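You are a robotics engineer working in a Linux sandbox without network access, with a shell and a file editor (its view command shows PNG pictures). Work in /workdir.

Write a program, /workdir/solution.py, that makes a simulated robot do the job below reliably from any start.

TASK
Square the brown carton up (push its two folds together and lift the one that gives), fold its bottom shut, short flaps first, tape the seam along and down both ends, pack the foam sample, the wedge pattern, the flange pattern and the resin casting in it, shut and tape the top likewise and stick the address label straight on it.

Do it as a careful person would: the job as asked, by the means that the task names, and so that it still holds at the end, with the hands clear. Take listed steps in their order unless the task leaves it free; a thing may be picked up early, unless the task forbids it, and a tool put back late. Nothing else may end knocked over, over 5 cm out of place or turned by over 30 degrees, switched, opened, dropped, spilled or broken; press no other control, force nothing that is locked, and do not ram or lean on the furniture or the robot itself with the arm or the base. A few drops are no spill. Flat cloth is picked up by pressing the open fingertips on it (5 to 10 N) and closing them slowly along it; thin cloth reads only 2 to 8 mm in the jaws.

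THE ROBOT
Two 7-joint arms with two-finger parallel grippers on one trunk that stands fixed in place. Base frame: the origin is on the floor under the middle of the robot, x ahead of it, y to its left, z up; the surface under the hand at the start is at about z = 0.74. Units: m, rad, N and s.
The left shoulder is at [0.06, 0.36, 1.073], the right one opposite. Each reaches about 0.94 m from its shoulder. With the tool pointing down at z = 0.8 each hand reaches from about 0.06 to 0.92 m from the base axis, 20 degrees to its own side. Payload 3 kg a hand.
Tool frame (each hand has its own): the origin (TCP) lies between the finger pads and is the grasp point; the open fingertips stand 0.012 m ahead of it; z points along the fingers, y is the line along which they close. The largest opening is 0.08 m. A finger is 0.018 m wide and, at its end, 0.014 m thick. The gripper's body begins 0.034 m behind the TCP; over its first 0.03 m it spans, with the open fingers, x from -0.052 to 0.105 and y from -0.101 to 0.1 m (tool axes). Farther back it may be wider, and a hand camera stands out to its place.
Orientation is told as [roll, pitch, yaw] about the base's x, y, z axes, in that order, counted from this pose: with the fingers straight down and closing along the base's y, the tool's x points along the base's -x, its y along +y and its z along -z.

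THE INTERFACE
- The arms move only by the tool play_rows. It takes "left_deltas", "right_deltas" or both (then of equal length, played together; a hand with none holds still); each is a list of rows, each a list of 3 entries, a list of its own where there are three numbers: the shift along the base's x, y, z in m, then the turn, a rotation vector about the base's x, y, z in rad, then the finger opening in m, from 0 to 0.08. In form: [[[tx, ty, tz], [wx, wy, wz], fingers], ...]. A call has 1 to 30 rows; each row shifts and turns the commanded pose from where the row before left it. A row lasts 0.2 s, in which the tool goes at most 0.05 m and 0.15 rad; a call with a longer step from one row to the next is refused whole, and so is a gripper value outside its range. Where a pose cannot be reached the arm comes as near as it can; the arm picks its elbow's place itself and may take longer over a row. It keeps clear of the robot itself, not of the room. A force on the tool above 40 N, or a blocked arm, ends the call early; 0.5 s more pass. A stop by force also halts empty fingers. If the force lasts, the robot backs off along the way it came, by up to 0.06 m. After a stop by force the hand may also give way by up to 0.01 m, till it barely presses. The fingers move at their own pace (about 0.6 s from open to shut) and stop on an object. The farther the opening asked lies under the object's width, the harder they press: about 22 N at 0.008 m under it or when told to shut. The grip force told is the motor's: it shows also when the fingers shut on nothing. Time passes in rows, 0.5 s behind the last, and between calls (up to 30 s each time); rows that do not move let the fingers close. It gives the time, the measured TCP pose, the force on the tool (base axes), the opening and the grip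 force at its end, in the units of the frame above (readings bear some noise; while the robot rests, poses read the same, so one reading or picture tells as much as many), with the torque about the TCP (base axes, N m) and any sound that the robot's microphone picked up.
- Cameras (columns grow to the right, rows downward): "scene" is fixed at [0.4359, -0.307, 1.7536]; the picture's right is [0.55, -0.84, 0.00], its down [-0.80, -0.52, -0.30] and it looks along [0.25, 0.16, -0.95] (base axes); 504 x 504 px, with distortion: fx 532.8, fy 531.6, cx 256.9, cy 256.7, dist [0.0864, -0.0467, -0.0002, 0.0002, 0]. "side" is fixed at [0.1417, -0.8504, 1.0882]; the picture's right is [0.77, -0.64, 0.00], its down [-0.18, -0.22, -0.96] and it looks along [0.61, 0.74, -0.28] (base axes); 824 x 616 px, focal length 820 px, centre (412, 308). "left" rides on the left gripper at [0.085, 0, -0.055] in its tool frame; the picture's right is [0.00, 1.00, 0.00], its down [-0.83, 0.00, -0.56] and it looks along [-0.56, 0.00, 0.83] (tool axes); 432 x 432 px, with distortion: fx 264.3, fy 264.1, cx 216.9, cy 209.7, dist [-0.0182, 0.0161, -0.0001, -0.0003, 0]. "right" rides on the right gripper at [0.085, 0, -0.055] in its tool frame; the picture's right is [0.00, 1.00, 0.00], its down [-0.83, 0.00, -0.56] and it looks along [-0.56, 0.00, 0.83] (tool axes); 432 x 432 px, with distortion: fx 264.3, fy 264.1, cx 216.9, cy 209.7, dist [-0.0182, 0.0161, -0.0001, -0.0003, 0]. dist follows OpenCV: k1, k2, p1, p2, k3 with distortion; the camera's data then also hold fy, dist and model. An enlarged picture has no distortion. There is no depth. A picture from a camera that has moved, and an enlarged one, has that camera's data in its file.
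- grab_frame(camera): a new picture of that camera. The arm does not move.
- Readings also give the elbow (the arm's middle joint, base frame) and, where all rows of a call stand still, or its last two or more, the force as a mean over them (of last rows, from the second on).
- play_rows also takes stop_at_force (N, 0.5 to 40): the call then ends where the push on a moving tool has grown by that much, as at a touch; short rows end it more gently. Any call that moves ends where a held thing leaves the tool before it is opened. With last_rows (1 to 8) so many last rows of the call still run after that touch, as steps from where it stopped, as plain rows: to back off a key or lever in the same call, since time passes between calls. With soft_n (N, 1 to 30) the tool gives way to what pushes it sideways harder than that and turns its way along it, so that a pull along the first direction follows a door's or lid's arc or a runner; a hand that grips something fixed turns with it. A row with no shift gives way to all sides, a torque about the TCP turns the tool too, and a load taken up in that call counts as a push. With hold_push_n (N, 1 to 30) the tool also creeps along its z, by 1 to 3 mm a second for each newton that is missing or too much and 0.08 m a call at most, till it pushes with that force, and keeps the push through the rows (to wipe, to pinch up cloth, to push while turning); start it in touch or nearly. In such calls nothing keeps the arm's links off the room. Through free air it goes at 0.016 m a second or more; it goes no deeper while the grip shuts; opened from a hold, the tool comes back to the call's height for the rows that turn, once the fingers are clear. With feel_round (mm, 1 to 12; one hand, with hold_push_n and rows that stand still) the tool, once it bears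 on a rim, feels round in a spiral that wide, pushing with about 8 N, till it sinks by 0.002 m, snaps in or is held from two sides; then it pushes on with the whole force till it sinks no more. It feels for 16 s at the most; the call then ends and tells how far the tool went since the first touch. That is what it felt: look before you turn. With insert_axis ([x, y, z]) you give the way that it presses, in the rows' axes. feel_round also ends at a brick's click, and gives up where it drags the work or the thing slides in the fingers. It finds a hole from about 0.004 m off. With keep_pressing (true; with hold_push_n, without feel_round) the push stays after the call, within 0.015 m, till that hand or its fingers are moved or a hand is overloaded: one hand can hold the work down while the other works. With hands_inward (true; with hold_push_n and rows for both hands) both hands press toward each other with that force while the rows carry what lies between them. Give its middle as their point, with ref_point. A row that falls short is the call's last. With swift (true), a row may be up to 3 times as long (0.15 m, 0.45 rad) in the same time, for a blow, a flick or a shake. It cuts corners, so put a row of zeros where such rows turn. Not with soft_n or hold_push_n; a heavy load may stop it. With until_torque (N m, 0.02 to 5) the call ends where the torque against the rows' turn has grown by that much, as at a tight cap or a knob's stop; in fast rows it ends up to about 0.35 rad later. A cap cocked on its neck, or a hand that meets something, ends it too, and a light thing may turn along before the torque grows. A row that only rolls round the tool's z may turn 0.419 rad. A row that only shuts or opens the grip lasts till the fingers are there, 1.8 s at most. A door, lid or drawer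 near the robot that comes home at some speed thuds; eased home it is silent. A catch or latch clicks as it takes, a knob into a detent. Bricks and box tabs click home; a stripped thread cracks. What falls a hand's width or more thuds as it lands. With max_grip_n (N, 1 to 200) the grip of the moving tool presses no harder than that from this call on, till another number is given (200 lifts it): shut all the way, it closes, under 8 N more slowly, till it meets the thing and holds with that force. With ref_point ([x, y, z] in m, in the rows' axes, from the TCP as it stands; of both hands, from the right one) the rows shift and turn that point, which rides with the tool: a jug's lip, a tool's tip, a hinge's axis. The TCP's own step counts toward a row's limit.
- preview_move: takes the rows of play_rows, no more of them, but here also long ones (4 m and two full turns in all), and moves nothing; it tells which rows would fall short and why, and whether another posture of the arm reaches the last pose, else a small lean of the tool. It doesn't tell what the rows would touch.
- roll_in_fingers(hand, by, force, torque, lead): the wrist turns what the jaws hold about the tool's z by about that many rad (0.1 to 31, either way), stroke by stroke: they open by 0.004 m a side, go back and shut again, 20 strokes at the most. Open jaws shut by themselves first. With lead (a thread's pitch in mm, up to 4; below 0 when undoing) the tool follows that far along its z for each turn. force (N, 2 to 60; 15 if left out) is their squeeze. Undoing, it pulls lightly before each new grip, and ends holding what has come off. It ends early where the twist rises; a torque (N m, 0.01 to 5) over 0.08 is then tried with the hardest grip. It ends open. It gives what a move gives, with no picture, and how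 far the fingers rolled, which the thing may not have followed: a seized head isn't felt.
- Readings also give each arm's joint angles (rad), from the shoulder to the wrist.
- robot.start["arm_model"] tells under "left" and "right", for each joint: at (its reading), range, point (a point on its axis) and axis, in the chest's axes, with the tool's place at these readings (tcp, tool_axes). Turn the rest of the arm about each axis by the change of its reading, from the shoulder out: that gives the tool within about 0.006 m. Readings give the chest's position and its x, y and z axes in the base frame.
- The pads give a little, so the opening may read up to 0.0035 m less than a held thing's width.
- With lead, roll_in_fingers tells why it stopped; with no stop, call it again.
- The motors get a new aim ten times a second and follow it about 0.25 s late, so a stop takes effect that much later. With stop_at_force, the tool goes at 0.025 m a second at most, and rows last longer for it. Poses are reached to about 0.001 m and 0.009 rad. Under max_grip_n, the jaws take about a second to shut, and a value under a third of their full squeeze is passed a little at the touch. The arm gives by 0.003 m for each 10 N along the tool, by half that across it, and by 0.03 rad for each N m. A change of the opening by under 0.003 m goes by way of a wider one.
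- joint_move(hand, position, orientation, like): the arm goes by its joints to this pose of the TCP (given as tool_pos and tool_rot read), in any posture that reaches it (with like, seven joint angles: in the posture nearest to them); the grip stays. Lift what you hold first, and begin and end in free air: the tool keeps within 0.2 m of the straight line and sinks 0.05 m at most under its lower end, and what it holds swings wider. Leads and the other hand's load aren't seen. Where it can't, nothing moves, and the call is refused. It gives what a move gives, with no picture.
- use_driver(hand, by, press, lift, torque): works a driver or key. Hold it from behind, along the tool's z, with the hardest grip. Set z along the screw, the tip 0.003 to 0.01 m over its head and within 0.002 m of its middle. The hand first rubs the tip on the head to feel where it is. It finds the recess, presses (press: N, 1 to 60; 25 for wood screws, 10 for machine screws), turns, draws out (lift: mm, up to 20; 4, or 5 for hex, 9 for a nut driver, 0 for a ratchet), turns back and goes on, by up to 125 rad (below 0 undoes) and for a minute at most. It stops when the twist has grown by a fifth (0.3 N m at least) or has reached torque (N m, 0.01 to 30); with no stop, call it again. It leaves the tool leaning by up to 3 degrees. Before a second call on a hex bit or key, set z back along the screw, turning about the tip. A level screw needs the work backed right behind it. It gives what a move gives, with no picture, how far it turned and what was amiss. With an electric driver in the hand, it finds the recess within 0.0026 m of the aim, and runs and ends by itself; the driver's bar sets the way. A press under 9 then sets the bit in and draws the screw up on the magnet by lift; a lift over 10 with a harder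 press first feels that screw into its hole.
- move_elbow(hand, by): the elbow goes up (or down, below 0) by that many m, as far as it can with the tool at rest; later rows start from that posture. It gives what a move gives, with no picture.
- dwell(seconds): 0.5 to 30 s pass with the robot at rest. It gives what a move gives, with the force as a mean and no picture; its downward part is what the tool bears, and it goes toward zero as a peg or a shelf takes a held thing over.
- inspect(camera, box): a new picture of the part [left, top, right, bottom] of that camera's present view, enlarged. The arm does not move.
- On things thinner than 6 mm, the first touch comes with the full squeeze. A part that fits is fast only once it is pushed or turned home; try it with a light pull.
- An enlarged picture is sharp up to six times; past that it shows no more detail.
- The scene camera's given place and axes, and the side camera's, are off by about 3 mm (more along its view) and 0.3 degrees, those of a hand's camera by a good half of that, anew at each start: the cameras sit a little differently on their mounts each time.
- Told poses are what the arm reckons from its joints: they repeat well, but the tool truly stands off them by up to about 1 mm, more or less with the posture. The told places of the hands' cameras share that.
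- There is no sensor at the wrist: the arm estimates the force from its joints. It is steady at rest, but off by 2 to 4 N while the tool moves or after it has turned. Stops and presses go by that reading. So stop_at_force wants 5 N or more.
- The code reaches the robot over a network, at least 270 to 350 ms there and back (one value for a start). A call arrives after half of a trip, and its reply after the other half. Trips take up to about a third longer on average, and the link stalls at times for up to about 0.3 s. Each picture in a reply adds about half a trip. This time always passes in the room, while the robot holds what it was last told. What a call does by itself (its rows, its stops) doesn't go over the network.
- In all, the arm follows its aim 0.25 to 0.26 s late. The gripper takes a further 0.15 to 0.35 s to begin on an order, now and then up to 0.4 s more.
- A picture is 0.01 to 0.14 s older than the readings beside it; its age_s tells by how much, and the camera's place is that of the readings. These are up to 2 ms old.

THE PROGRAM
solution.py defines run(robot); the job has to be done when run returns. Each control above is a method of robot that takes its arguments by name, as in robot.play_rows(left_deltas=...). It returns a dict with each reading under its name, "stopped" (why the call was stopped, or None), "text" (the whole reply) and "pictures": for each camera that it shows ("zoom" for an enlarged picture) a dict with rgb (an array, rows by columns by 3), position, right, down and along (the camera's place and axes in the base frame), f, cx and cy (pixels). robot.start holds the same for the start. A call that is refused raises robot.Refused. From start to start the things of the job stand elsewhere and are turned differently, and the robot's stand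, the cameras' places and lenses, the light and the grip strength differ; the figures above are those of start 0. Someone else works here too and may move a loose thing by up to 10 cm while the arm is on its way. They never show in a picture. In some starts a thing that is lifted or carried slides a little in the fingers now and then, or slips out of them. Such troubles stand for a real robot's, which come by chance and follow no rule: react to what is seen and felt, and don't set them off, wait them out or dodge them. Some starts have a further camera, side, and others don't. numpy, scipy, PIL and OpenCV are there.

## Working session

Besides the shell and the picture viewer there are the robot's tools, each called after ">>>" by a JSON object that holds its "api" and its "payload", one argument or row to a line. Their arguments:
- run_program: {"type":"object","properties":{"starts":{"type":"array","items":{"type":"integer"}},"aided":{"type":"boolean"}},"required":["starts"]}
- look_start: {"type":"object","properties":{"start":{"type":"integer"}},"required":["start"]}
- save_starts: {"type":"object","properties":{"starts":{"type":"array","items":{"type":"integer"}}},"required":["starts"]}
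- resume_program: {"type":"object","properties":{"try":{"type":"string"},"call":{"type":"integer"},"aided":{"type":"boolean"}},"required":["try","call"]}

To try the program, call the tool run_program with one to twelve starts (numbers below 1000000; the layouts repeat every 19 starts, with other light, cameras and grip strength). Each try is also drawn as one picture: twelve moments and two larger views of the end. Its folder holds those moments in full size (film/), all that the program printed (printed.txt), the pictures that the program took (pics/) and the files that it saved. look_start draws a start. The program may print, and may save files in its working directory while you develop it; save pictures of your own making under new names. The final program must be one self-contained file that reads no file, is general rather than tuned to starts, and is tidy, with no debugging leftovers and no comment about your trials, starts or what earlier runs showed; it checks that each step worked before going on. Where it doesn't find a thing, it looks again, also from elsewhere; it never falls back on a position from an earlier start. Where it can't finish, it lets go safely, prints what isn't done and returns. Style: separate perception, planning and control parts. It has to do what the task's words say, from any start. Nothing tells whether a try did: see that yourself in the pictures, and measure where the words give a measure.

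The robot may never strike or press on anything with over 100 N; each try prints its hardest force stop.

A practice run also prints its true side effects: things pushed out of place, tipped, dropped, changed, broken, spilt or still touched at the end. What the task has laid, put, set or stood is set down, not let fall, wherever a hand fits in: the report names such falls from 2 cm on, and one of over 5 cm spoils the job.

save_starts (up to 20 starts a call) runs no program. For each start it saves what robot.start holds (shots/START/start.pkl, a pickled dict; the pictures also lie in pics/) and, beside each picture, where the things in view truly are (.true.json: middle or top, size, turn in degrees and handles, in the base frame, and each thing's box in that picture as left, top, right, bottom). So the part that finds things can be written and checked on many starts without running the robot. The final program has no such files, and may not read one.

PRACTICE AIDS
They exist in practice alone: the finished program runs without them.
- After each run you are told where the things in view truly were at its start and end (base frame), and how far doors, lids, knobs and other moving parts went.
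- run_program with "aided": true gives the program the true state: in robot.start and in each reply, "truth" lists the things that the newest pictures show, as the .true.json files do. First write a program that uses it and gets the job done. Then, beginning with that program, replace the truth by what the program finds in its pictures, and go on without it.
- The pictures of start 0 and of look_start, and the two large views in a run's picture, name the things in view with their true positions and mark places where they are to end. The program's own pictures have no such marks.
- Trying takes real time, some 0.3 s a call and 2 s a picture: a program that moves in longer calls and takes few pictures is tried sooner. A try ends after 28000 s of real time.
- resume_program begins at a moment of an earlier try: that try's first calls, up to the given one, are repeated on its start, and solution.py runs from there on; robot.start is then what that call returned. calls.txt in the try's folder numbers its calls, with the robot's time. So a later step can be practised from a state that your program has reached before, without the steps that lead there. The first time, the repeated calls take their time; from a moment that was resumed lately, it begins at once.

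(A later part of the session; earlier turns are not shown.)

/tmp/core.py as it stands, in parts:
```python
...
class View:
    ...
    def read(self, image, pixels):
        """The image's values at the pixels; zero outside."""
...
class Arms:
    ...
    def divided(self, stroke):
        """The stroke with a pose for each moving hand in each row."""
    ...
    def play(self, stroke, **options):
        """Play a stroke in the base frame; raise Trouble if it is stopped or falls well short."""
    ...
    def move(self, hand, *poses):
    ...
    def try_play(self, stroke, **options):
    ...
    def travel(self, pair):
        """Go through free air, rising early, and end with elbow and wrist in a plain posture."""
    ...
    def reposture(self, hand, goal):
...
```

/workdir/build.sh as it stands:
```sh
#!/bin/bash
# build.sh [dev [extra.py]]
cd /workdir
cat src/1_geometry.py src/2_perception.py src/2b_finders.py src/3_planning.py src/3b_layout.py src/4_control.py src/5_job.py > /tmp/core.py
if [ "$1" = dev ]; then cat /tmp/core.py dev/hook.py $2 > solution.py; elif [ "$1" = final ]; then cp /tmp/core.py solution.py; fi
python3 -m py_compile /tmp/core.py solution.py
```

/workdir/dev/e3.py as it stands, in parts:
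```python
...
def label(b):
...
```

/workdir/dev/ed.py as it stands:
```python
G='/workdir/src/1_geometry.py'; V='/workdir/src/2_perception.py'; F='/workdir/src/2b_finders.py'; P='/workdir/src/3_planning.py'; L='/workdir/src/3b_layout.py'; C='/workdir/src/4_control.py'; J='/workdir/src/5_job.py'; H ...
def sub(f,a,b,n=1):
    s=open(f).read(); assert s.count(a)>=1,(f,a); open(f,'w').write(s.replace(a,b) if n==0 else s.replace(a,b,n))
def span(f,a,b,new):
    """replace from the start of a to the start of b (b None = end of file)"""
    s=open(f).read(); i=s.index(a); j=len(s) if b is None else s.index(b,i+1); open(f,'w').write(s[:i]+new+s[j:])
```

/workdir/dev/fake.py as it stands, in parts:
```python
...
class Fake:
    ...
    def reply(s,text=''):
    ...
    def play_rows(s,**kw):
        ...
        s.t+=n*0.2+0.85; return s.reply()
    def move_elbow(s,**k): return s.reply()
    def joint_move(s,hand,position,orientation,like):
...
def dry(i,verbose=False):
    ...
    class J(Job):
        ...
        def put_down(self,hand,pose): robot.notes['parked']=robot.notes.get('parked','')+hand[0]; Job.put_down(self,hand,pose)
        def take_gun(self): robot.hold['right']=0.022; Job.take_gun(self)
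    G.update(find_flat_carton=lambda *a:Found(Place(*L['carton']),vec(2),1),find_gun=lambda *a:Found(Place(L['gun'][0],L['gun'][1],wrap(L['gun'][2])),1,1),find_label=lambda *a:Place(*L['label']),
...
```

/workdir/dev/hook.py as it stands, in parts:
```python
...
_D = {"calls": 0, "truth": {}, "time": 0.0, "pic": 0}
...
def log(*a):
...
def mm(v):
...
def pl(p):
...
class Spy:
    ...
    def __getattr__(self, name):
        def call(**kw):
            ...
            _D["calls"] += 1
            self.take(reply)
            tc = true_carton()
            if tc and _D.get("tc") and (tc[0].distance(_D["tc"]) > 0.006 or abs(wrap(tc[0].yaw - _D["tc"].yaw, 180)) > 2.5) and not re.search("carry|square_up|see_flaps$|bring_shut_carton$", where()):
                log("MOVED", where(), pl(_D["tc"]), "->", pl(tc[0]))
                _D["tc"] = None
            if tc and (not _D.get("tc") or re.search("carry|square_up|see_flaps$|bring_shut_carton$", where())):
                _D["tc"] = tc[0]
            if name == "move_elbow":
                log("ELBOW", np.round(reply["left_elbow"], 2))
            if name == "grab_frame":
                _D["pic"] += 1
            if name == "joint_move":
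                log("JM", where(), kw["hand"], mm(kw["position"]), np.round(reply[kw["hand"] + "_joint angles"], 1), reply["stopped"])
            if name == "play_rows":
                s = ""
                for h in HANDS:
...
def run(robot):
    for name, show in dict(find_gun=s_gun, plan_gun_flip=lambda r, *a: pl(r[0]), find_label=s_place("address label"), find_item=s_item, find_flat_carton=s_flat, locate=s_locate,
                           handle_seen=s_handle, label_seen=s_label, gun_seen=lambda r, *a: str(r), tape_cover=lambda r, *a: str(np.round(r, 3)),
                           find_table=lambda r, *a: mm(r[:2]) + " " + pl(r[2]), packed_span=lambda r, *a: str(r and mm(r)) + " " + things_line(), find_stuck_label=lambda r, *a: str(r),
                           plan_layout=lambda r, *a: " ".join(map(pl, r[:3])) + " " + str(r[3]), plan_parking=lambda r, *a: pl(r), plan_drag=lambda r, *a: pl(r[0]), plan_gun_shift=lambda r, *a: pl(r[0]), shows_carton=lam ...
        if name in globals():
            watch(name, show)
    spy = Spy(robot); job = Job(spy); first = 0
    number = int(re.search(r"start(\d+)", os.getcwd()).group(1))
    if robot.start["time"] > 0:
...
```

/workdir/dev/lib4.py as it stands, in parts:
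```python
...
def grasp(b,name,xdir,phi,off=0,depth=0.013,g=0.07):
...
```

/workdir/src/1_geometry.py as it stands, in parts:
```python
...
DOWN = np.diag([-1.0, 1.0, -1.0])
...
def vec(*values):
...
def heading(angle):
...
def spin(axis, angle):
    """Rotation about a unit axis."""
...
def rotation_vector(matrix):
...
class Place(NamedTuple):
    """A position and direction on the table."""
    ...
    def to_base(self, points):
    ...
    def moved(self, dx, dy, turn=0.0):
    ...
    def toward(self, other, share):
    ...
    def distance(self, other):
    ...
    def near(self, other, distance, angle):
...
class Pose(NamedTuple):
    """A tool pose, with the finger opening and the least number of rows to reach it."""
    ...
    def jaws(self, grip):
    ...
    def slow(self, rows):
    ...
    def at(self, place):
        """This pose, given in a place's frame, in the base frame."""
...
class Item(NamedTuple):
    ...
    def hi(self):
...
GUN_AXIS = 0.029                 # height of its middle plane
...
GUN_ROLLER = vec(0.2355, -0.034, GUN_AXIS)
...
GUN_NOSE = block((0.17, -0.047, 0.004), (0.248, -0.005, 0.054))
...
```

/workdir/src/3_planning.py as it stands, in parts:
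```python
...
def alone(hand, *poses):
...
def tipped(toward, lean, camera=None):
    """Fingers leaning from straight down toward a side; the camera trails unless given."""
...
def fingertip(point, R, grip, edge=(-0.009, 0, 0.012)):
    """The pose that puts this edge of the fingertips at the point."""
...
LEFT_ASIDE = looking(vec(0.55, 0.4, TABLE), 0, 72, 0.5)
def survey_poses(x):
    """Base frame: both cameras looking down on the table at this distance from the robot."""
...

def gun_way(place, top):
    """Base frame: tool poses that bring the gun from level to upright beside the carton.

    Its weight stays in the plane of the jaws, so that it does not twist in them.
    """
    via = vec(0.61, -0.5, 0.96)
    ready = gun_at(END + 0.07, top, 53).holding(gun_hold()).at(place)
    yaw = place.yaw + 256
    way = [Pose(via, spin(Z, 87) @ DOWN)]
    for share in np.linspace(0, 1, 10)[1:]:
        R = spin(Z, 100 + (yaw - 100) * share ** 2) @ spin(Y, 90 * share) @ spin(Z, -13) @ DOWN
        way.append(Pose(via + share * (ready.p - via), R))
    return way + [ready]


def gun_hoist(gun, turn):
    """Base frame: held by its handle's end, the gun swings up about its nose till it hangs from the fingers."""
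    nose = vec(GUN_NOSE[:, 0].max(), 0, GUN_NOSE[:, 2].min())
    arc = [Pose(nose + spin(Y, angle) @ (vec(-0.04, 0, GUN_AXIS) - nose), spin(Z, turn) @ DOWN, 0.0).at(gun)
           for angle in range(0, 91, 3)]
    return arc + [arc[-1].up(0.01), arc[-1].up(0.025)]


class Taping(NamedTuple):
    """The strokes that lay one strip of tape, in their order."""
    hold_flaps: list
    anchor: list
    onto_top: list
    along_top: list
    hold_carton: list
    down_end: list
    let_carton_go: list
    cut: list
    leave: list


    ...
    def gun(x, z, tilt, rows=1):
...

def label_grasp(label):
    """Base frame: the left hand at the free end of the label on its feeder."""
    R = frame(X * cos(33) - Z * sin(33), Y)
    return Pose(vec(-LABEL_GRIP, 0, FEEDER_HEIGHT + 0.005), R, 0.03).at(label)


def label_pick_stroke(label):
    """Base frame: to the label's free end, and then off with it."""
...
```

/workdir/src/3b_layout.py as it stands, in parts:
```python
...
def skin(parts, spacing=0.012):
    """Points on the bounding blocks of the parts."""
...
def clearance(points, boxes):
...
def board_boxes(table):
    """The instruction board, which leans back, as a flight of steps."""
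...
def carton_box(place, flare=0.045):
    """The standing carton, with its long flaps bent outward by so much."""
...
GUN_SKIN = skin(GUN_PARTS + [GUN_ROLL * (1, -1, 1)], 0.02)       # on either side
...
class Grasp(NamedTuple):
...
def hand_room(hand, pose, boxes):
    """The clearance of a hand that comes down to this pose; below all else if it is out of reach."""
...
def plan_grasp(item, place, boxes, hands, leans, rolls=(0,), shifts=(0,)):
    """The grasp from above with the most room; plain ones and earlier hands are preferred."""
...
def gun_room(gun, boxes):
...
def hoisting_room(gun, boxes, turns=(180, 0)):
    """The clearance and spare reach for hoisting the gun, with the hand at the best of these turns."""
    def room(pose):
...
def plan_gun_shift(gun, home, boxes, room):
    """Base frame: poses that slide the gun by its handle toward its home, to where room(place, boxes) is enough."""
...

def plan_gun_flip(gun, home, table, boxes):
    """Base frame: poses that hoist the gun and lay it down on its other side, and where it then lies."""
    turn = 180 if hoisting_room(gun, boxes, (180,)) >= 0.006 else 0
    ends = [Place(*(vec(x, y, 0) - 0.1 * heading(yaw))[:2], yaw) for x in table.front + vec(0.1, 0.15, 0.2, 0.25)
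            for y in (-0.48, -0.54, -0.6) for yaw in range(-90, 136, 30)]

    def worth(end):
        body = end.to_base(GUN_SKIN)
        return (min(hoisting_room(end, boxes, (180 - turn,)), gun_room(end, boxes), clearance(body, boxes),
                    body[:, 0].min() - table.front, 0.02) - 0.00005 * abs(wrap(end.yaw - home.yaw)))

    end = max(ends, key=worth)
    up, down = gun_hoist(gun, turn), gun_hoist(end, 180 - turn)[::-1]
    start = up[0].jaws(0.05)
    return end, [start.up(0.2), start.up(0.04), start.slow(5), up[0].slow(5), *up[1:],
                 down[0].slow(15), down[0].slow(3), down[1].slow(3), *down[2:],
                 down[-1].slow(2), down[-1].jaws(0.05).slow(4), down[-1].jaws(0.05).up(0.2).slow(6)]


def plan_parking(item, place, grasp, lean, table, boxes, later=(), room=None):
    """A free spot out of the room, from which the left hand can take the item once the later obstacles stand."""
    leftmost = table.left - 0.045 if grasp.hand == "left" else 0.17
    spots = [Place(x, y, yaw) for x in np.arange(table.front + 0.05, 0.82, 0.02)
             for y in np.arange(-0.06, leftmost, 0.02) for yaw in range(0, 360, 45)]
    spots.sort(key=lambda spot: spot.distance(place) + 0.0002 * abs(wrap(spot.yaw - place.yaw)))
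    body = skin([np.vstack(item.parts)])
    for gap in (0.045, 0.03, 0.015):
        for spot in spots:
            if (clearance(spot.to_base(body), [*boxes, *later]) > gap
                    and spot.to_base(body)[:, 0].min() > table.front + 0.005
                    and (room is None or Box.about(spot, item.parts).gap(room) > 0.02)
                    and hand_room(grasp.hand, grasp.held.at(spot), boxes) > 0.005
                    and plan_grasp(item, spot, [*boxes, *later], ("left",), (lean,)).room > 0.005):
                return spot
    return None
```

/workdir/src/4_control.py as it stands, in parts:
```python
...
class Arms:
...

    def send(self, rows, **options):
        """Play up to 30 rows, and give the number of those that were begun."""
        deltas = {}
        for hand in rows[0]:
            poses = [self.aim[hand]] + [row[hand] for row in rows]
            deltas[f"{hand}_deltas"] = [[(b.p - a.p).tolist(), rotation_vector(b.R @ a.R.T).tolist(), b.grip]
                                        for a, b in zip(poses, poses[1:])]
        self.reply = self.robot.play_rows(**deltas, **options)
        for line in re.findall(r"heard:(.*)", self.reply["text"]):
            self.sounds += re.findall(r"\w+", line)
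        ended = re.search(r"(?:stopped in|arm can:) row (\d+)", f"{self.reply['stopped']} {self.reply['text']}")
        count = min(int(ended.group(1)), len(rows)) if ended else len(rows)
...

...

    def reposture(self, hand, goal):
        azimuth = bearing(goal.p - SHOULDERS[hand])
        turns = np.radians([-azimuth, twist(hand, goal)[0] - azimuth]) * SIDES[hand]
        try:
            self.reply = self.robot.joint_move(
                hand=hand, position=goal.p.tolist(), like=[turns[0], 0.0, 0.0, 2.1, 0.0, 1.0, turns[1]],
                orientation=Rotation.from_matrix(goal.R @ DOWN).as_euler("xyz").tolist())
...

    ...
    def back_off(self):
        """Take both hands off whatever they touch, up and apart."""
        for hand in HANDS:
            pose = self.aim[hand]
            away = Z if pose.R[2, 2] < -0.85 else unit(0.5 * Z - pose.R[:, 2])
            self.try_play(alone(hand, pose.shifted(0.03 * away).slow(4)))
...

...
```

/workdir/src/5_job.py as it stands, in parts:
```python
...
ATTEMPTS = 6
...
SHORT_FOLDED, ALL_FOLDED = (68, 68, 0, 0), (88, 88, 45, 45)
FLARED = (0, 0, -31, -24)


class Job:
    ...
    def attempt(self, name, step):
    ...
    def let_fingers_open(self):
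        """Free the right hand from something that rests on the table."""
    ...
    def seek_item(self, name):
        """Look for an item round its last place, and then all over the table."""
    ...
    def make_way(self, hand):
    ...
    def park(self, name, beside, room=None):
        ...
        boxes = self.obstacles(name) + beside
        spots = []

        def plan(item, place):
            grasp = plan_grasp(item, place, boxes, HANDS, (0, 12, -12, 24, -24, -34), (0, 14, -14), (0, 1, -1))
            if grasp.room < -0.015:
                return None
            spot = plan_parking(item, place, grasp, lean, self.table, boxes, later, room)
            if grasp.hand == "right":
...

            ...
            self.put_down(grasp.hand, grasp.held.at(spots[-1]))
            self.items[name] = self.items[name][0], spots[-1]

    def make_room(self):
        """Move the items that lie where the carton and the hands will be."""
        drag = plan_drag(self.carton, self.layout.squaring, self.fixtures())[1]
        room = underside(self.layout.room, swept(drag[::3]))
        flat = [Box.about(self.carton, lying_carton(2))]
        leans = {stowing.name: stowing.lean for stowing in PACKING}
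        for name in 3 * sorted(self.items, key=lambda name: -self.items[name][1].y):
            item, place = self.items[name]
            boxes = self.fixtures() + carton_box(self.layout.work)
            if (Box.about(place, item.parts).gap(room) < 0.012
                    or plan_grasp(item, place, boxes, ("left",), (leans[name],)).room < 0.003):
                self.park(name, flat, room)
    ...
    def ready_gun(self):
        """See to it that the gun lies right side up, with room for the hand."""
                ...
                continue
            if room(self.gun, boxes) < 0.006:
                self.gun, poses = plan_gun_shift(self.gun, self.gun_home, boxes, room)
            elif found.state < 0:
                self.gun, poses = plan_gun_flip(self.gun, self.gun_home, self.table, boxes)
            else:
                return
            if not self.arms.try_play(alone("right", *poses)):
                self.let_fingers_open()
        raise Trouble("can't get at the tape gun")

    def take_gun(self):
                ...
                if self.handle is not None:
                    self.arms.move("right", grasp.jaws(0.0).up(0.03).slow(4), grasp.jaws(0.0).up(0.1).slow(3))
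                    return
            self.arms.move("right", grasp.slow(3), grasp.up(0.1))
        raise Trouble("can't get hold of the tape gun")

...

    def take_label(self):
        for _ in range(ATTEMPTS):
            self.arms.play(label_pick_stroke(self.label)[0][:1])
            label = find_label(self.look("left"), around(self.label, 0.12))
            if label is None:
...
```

```bash
cd /workdir; sed -n '/STEP 1 /,/STEP 2/p' runs/047_start9/log.txt | cut -c1-210 | head -48; sed -n '/STEP 8/,$p' runs/047_start9/log.txt | grep -E "FIND_ITEM|PLAN|TROUBLE|SEE" | cut -c1-150 | head -8
```

```text
[6 7] STEP 1 make room for the carton
[6 7] PLAN_DRAG 530,-240,-92.0 cpu0.1
[6 7] PLAN_PARKING 670,200,45.0 cpu0.0
[7 19]   make_room/park/pick 18  l673,167,829 F4,1,-1 w66 q-0.1,0.7,0.4,1.7,0.2,0.9,-2.1
[8 19] FIND_ITEM wedge None - None cpu0.0
[9 21]   make_room/park/pick 2  l673,166,875 F5,1,-2 w66 q-0.1,0.6,0.4,1.7,0.2,1.0,-2.0
[10 25]   make_room/park/pick/seek_item/travel 16  l634,184,1066 F1,0,-1 w80 q0.2,0.4,0.1,1.5,-0.0,1.6,0.1
[11 25] FIND_ITEM wedge 654,229,63.6 d-1.9,-1.2,0.6 0.98 cpu0.2
[11 25] FIND_ITEM wedge 661,220,39.2 d5.3,-9.6,-23.8 0.8 cpu0.2
[11 25] FIND_ITEM wedge 658,227,41.4 d2.0,-2.5,-21.6 0.6 cpu0.2
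[11 25] FIND_ITEM wedge 653,224,-138.9 d-3.1,-6.4,158.1 0.55 cpu0.2
[11 25] PLAN_PARKING 650,220,45.0 cpu0.0
[12 31]   make_room/park/pick 16  l649,218,830 F4,2,-0 w66 q-0.0,0.5,0.3,2.0,-0.2,0.6,-1.6
[13 31] FIND_ITEM wedge 654,231,64.1 d-2.3,0.6,1.1 0.78 cpu0.0
[14 36]   make_room/park/pick 11  l648,220,765 F4,2,-0 w41 q-0.0,0.7,0.2,2.0,-0.3,0.5,-1.6
[15 37]   make_room/park/pick 5  l648,220,875 F4,2,-2 w41 q-0.1,0.5,0.3,2.0,-0.2,0.7,-1.7
[16 40]   make_room/park/put_down 8  l641,211,790 F4,1,0 w41 q-0.1,0.6,0.3,2.0,-0.3,0.6,-1.9
[17 42]   make_room/park/put_down/feel 1  l642,211,765 F0,2,0 w41 q-0.0,0.7,0.3,2.0,-0.4,0.5,-1.9 STOP stopped in row 1 (left hand): the force on the tool changed by as much as was asked; the commanded pose now
[18 45]   make_room/park/put_down 8  l641,212,876 F-0,1,-1 w66 q-0.1,0.5,0.4,2.0,-0.3,0.7,-1.9
[18 45] PLAN_PARKING 510,140,45.0 cpu0.2
[19 52]   make_room/park/pick 8  l504,59,834 F-0,2,-1 w57 q0.0,0.4,0.6,2.3,-0.5,0.6,-2.3
[20 52] FIND_ITEM flange 508,60,2.8 d1.6,0.7,12.8 0.98 cpu0.0
[21 56]   make_room/park/pick 11  l508,60,771 F1,1,4 w32 q0.1,0.6,0.4,2.2,-0.6,0.5,-2.1
[22 58]   make_room/park/pick 5  l508,60,878 F1,2,-1 w32 q-0.1,0.3,0.6,2.2,-0.3,0.6,-2.3
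[23 61]   make_room/park/put_down 11  l510,140,794 F-0,2,2 w32 q0.0,0.4,0.4,2.4,-0.4,0.4,-1.6
[24 63]   make_room/park/put_down/feel 1  l510,141,772 F0,-1,-0 w32 q0.1,0.5,0.3,2.3,-0.5,0.4,-1.6 STOP stopped in row 1 (left hand): the force on the tool changed by as much as was asked; the commanded pose no
[25 66]   make_room/park/put_down 8  l510,140,879 F1,-0,-3 w57 q-0.1,0.2,0.5,2.4,-0.2,0.6,-1.7
[25 66] PLAN_PARKING 550,260,45.0 cpu0.9
[26 70]   make_room/park/pick 9  l594,43,830 F-1,-0,-1 w59 q0.4,0.5,0.2,2.1,-0.6,0.4,-0.5
[27 70] FIND_ITEM foam 596,46,94.8 d-2.2,-0.4,-0.2 0.81 cpu0.0
[28 74]   make_room/park/pick 11  l595,46,766 F-2,-0,5 w47 q0.4,0.7,0.1,2.0,-0.7,0.3,-0.4
[29 77]   make_room/park/pick 5  l595,46,876 F-1,-1,-2 w0 q0.3,0.4,0.2,2.1,-0.5,0.5,-0.5 STOP stopped in row 5 (left hand): the held thing left the tool; the commanded pose is now the measured one
[29 77] TROUBLE stopped in row 5 (left hand): the held thing left the tool; the commanded pose is now the measured one
[32 80]   let_go/back_off 4  l595,46,905 F0,-1,-3 w0 q0.3,0.4,0.3,2.1,-0.5,0.5,-0.6
[33 82]   let_go/back_off 4  r662,-440,1198 F-2,-1,1 w80 q-0.0,0.4,-0.1,1.2,0.0,1.9,-0.1
[34 85]   let_go/back_off 12  l595,46,1069 F-1,0,-2 w0 q0.2,0.1,0.3,2.0,-0.2,0.9,-0.8
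[35 89]   let_go/back_off 12  r623,-435,1257 F-1,-1,1 w80 q-0.0,0.3,-0.1,1.2,-0.0,2.0,-0.1
[35 89] PLAN_DRAG 530,-240,-92.0 cpu0.1
[35 89] PLAN_PARKING 550,260,45.0 cpu0.9
[36 93]   make_room/park/pick 7  l596,46,831 F-1,-2,-2 w60 q0.3,0.5,0.2,2.1,-0.6,0.4,-0.5
[37 93] FIND_ITEM foam 603,47,94.5 d-2.4,-0.4,-0.5 0.81 cpu0.0
[38 96]   make_room/park/pick 11  l603,46,777 F-2,-1,5 w34 q0.4,0.7,0.1,2.0,-0.7,0.3,-0.4 STOP stopped in row 7 (left hand): the force on the tool passed its limit at 40 N (the readings are from after the stop)
[38 96] TROUBLE stopped in row 7 (left hand): the force on the tool passed its limit at 40 N (the readings are from after the stop); the commanded pose is now the measured one
[41 99]   let_go/back_off 4  l604,46,804 F-1,-1,-2 w0 q0.4,0.6,0.1,2.0,-0.7,0.3,-0.4
[42 100]   let_go/back_off 4  r623,-435,1287 F-1,-0,1 w80 q-0.0,0.3,-0.1,1.0,-0.0,2.1,-0.2
[43 104]   let_go/back_off 12  l604,46,1068 F-2,-1,-3 w0 q0.2,0.1,0.3,2.0,-0.3,0.8,-0.8
[44 107]   let_go/back_off 12  r583,-430,1346 F-0,-1,1 w80 q-0.0,0.3,-0.1,0.9,-0.0,2.2,-0.2
[44 107] PLAN_DRAG 530,-240,-92.0 cpu0.1
[240 630] TROUBLE there was no room to take it
[247 643] TROUBLE there was no room to take it
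[254 656] TROUBLE there was no room to take it
[261 670] TROUBLE there was no room to take it
```

```bash
cd /workdir
cat > /tmp/e.py <<'E'
exec(open('/workdir/dev/ed.py').read())
# ---- gun
span(P,'def gun_hoist(gun, turn):','class Taping','''def gun_hoist(gun, turn):
    """Base frame: held by its handle's end, the gun swings up about its nose till it hangs from the fingers."""
    nose = vec(GUN_NOSE[:, 0].max(), 0, GUN_NOSE[:, 2].min())
    R = spin(Y, -25) @ spin(Z, turn) @ DOWN
    arc = [Pose(nose + spin(Y, angle) @ (vec(-0.04, 0, GUN_AXIS) - nose), R, 0.0).at(gun) for angle in range(0, 91, 3)]
    return arc + [arc[-1].up(0.012)]


''')
sub(P,'''    via = vec(0.61, -0.5, 0.96)
''','')
sub(P,'way = [Pose(via, spin(Z, 87) @ DOWN)]','way = [GUN_LEVEL]')
sub(P,'Pose(via + share * (ready.p - via), R)','Pose(GUN_LEVEL.p + share * (ready.p - GUN_LEVEL.p), R)')
sub(P,'def gun_way(place, top):','''GUN_LEVEL = Pose(vec(0.61, -0.5, 0.96), spin(Z, 87) @ DOWN)


def gun_way(place, top):''')
span(L,'def plan_gun_flip(','def plan_parking','''def plan_gun_flip(gun, table, boxes):
    """Base frame: poses that hoist the gun and lay it down on its other side, and where it then lies."""
    turn = 180 if hoisting_room(gun, boxes, (180,)) >= 0.006 else 0
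    nose = gun.to_base(GUN_ROLLER)
    ends = [Place(*(vec(x, y, 0) - 0.1 * heading(yaw))[:2], yaw) for x in table.front + vec(0.1, 0.15, 0.2, 0.25)
            for y in (-0.48, -0.54, -0.6, -0.66) for yaw in range(-180, 180, 30)]

    def worth(end):
        body = end.to_base(GUN_SKIN)
        return (min(hoisting_room(end, boxes, (180 - turn,)), gun_room(end, boxes), clearance(body, boxes),
                    0.3 * (body[:, 0].min() - table.front), 0.02)
                - 0.03 * np.linalg.norm(end.to_base(GUN_ROLLER) - nose))

    end = max(ends, key=worth)
    up, down = gun_hoist(gun, turn), gun_hoist(end, 180 - turn)[::-1]
    start, last = up[0].jaws(0.05), down[-1].jaws(0.05)
    return end, [start.up(0.2), start.up(0.04), start.slow(5), up[0].slow(7), *up[1:],
                 down[0].slow(20), down[0].slow(3), down[1].slow(3), *down[2:],
                 down[-1].slow(2), last.slow(4), last.up(0.2).slow(6)]


def plan_pull(item, place, table, boxes):
    """Base frame: a hand, and poses in which it presses on a hemmed-in item and slides it into the open."""
    body = skin([np.vstack(item.parts)])

    def worth(end):
        way = np.vstack([place.toward(end, share).to_base(body) for share in (0.33, 0.67, 1)])
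        return (min(plan_grasp(item, end, boxes, ("left",), (0, 12)).room, 0.012) - 0.05 * end.distance(place)
                + 3 * min(clearance(way, boxes), 0.003, way[:, 0].min() - table.front))

    def liking(option):
        hand, pose = option
        return (min(*(hand_room(hand, pose.at(spot), boxes) for spot in (place, end)), 0.012)
                - 0.005 * pose.R[2, 2] - 0.002 * HANDS.index(hand))

    end = max((place.moved(*distance * heading(way)[:2]) for distance in (0.03, 0.05, 0.08)
               for way in range(0, 360, 30)), key=worth)
    top = vec(item.grip_at, 0, item.hi[2] - 0.002)
    hand, pose = max(((hand, fingertip(top, tipped(heading(turn), lean, heading(turn)), 0.0))
                      for hand in HANDS for lean in (5, 20, 35) for turn in range(0, 360, 30)), key=liking)
    start, last = pose.at(place), pose.at(end)
    return hand, [start.up(0.15), start.up(0.04), start.up(0.008).slow(3), start.slow(3), last.slow(8),
                  last.up(0.01).slow(2), last.up(0.12)]


''')
sub(J,'''            if room(self.gun, boxes) < 0.006:
                self.gun, poses = plan_gun_shift(self.gun, self.gun_home, boxes, room)
            elif found.state < 0:
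                self.gun, poses = plan_gun_flip(self.gun, self.gun_home, self.table, boxes)
            else:
                return
            if not self.arms.try_play(alone("right", *poses)):
                self.let_fingers_open()
''','''            if room(self.gun, boxes) < 0.006:
                self.gun, poses = plan_gun_shift(self.gun, self.gun_home, boxes, room)
            elif found.state < 0:
                self.gun, poses = plan_gun_flip(self.gun, self.table, boxes)
            else:
                return
            if not self.arms.try_play(alone("right", *poses), max_grip_n=LIGHT_GRIP):
                self.let_fingers_open()
            self.arms.play(alone("right", self.arms.aim["right"]), max_grip_n=FULL_GRIP)
''')
sub(J,'''grasp.jaws(0.0).up(0.1).slow(3))
                    return''','''grasp.jaws(0.0).up(0.1).slow(3))
                    if not self.gun.near(self.gun_home, 0.06, 30):
                        self.arms.move("right", grasp.jaws(0.0).up(0.28).slow(7), GUN_LEVEL.up(0.09).slow(12))
                    return''')
sub(J,'FLARED = (0, 0, -31, -24)\n','FLARED = (0, 0, -31, -24)\nLIGHT_GRIP, FULL_GRIP = 12, 200  # in newtons; in the light one the tape gun can swing\n')
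# ---- pull
sub(J,'''            if grasp.room < -0.015:
                return None
''','''            rooms.append(grasp.room)
            if grasp.room < -0.002:
                return None
''')
sub(J,'''        spots = []

        def plan(item, place):''','''        spots, rooms = [], []

        def plan(item, place):''')
sub(J,'''            self.items[name] = self.items[name][0], spots[-1]
''','''            self.items[name] = self.items[name][0], spots[-1]
        elif rooms[-1] < -0.002:
            self.pull(name, boxes)

    def pull(self, name, boxes):
        self.seek_item(name)
        hand, poses = plan_pull(*self.items[name], self.table, boxes)
        if hand == "right":
            self.arms.travel((LEFT_ASIDE, None))
        self.arms.move(hand, *poses)
        self.make_way(hand)
        self.seek_item(name)
''')
# ---- label posture
span(C,'    def send(self, rows','        for line in re.findall','''    def deltas(self, rows):
        deltas = {}
        for hand in rows[0]:
            poses = [self.aim[hand]] + [row[hand] for row in rows]
            deltas[f"{hand}_deltas"] = [[(b.p - a.p).tolist(), rotation_vector(b.R @ a.R.T).tolist(), b.grip]
                                        for a, b in zip(poses, poses[1:])]
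        return deltas

    def can_play(self, stroke):
        """Whether the arms reach the poses of a short stroke from their present posture."""
        rows = self.divided([tuple(pose and pose.slow(1) for pose in pair) for pair in stroke])
        return "short by" not in self.robot.preview_move(**self.deltas(rows[:30]))["text"]

    def send(self, rows, **options):
        """Play up to 30 rows, and give the number of those that were begun."""
        self.reply = self.robot.play_rows(**self.deltas(rows), **options)
''')
sub(C,'''    def reposture(self, hand, goal):
        azimuth''','''    def reposture(self, hand, goal, like=None):
        """Go to the goal by the joints, in a posture like the given or else the plain one."""
        azimuth''')
sub(C,'''like=[turns[0], 0.0, 0.0, 2.1, 0.0, 1.0, turns[1]],''','''like=like or [turns[0], 0.0, 0.0, 2.1, 0.0, 1.0, turns[1]],''')
sub(C,'''        for hand in HANDS:
            pose = self.aim[hand]
            away =''','''        low = [hand for hand in HANDS if self.aim[hand].p[2] < 1.12]
        for hand in low:
            pose = self.aim[hand]
            away =''')
sub(C,'''        for hand in HANDS:
            pose = self.aim[hand]
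            inward =''','''        for hand in low:
            pose = self.aim[hand]
            inward =''')
sub(J,'''    def take_label(self):
        for _ in range(ATTEMPTS):
            self.arms.play(label_pick_stroke(self.label)[0][:1])
''','''    def face_label(self):
        """Bring the left hand before the label, in a posture from which it reaches the label."""
        stroke = sum(label_pick_stroke(self.label), [])
        above = stroke[0][0].up(0.08)
        self.arms.move("left", above)
        for like in LABEL_POSTURES:
            if self.arms.can_play(stroke):
                break
            self.arms.reposture("left", above, like)
        self.arms.play(stroke[:1])

    def take_label(self):
        for _ in range(ATTEMPTS):
            self.face_label()
''')
sub(P,'def label_grasp(label):','''LABEL_POSTURES = ([0.5, 0.4, -0.2, 2.0, -2.3, 0.3, 1.0], [-0.2, 0.6, 0.9, 2.0, -2.5, 0.1, 1.0],
                  [1.4, 0.8, -0.9, 2.0, 2.4, 0.4, -3.3])


def label_grasp(label):''')
sub(H,'''            if name == "move_elbow":''','''            if name == "preview_move":
                log("PREVIEW", reply["text"][:300].replace("\\n", " | "))
            if name == "move_elbow":''')
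sub(H,'plan_gun_flip=lambda r, *a: pl(r[0]),','plan_gun_flip=lambda r, *a: pl(r[0]), plan_pull=lambda r, *a: r[0] + mm(r[1][3].p) + " " + mm(r[1][4].p),')
sub('/workdir/dev/fake.py','    def move_elbow(s','    def preview_move(s,**k): return s.reply()\n    def move_elbow(s')
E
python3 /tmp/e.py; ./build.sh; cat /tmp/dry.sh; bash /tmp/dry.sh 2>&1 | cut -c1-260
```

```text
cd /workdir; (python3 dev/fake.py n 0 1 2 3 4 5 6 7 8 9 > /tmp/a.txt 2>&1 &  python3 dev/fake.py n 10 11 12 13 14 15 16 17 18 > /tmp/b.txt 2>&1; wait)
cat /tmp/a.txt /tmp/b.txt | grep -v "All done" | sed -e 's/np.float64//g' -e 's/calls.*cpu/cpu/' -e "s/[' ]\+/ /g" -e 's/make_room/mr/g' -e 's/turn_upright/tu/g' -e 's/park\/pick//g' -e 's/ pattern//g' -e 's/feeder/F/g' -e 's/0\.\([0-9]\{3\}\)/\1/g' | cut -c1-320
0 t685 cpu 10 S 560,-210,-92 M 555,-165,-97 True W 580,-120,-107 L 575,-285,-100 {} { parked : lll }
1 t664 cpu 8 S 510,-195,-99 M 560,-180,-97 True W 580,-120,-107 L 580,-120,-107 { F:mrl : 008} { parked : ll }
2 t696 cpu 13 S 530,-240,-92 M 505,-285,-97 True W 565,-135,-107 L 530,-300,-100 { F:mrl : 009} { parked : lll }
3 t655 cpu 12 S 605,-240,-92 M 560,-210,-97 False W 580,-120,-107 L 575,-150,-100 { F:mrl : 005} { parked : lll , grasp foam samplemr/ : (001)}
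4 t643 cpu 11 S 605,-240,-92 M 575,-210,-97 False W 580,-120,-107 L 575,-150,-100 {} { parked : ll }
5 t695 cpu 9 S 560,-270,-92 M 485,-285,-97 True W 565,-120,-107 L 545,-180,-100 { F:stand_upl : 009, F:packl : 0.01} { parked : lll }
6 t688 cpu 12 S 500,-240,-92 M 500,-180,-97 True W 565,-105,-107 L 560,-180,-100 {} { parked : lll }
7 t635 cpu 10 S 605,-240,-92 M 575,-210,-97 False W 580,-120,-107 L 580,-120,-107 {} { parked : ll }
8 t639 cpu 10 S 610,-240,-92 M 605,-210,-97 False W 605,-120,-107 L 605,-120,-107 {} { parked : ll }
Traceback (most recent call last):
 File "/workdir/dev/fake.py", line 87, in <module>
 for i in map(int,sys.argv[2:]): dry(i)
 ~~~^^^
 File "/workdir/dev/fake.py", line 70, in dry
 t0=time.process_time(); j=J(robot); j.run()
 ~~~~~^^
 File "<string>", line 1792, in run
 File "<string>", line 1799, in attempt
 File "<string>", line 2030, in mr
 File "<string>", line 2008, in park
 File "<string>", line 2011, in pull
 File "<string>", line 1928, in seek_item
 File "/workdir/dev/fake.py", line 67, in <lambda>
 find_item=lambda v,item,near=None,area=None:Found(near or Place(*L[ items ][[n for n in ITEMS if ITEMS[n] is item][0]]),(),1),find_table=lambda *a:Table(*L[ table ][:2],Place(755,-.377,-12) if i==5 else Place(XE[i]+0.46,-0.3,0)),
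 ~~~~~~~~~~~~~~~~~~~~~~~~~~~~~~~~~~~~~~^^^
IndexError: list index out of range
10 t647 cpu 7 S 610,-240,-92 M 605,-210,-97 False W 605,-120,-107 L 605,-120,-107 { F:mrr : 008} { parked : lr }
11 t684 cpu 14 S 605,-240,-92 M 575,-210,-97 False W 580,-120,-107 L 560,-255,-100 {} { parked : lll }
12 t707 cpu 10 S 605,-225,-92 M 545,-210,-97 True W 580,-120,-107 L 530,-225,-100 { F:mrl : 007} { parked : ll }
13 t677 cpu 13 S 575,-270,-92 M 515,-240,-97 True W 565,-120,-107 L 565,-120,-107 {} { parked : lll }
14 t677 cpu 10 S 610,-240,-92 M 605,-210,-97 False W 605,-120,-107 L 610,-150,-100 { F:mrr : 008} { parked : lrl , grasp wedgemr/ : (0.0)}
15 t713 cpu 17 S 605,-225,-99 M 560,-210,-97 True W 580,-120,-107 L 580,-120,-107 { F:mrl : 009} { parked : lllrl }
16 t662 cpu 7 S 610,-240,-92 M 605,-210,-97 False W 605,-120,-107 L 610,-180,-100 {} { parked : lll }
17 t672 cpu 8 S 545,-240,-92 M 485,-225,-97 True W 565,-135,-107 L 545,-225,-100 {} { parked : ll }
18 t647 cpu 8 S 560,-195,-99 M 560,-210,-97 True W 580,-120,-107 L 580,-120,-107 {} { parked : l }
```

```bash
cd /workdir; python3 - <<'E'
exec(open('/workdir/dev/ed.py').read())
sub('/workdir/dev/fake.py',"        def take_gun(self):","        def pull(self,name,boxes):\n            item,place=self.items[name]; h,poses=plan_pull(item,place,self.table,boxes); self.arms.move(h,*poses); d=poses[4].p-poses[3].p; self.items[name]=item,place.moved(*d[:2]); robot.notes['pull '+name]=h,d.round(2),round(hand_room(h,poses[3],boxes),3)\n        def take_gun(self):")
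E
python3 dev/fake.py n 9 | cut -c1-400
cat > /tmp/x.py <<'E'
ATTEMPTS = 3
SUBST = False
def main(job, n):
    steps = job.steps()
    job.attempt(*steps[0])
    if n in (9, 14, 18, 10):
        for s in steps[1:3]:
            job.attempt(*s)
    if n in (13, 7, 8, 6):
        job.take_label()
        job.arms.travel((survey_poses(0.56)[0].jaws(0), None))
    if n in (2, 5, 3, 11):
        boxes = board_boxes(job.table) + carton_box(job.carton, 0.0)
        job.ready_gun()
        if hoisting_room(job.gun, boxes) < 0.006:
            job.gun, poses = plan_gun_shift(job.gun, job.gun_home, boxes, hoisting_room); job.arms.move("right", *poses); job.ready_gun()
        job.gun, poses = plan_gun_flip(job.gun, job.table, boxes)
        for k in range(0, len(poses), 12):
            job.arms.try_play(alone("right", *poses[k:k + 12]), max_grip_n=LIGHT_GRIP); job.arms.robot.grab_frame(camera="scene")
            t = _D["truth"]["red tape gun"]; log("GUN", t["centre"], t["yaw"], t["tilt"], t["seen"])
        job.ready_gun()
        t = _D["truth"]["red tape gun"]; log("GUN", t["centre"], t["yaw"], t["tilt"], t["seen"])
E
./build.sh dev /tmp/x.py
```

```text
All done.
9 t696 calls 183 cpu 14 S 0.515,-0.240,-92 M 0.500,-0.270,-97 True W 0.565,-0.120,-107 L 0.560,-0.165,-100 {} {'parked': 'lll', 'grasp foam samplemake_room/park/pick': None}
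     pull foam sample left [-0.08  0.    0.  ] 0.016
```

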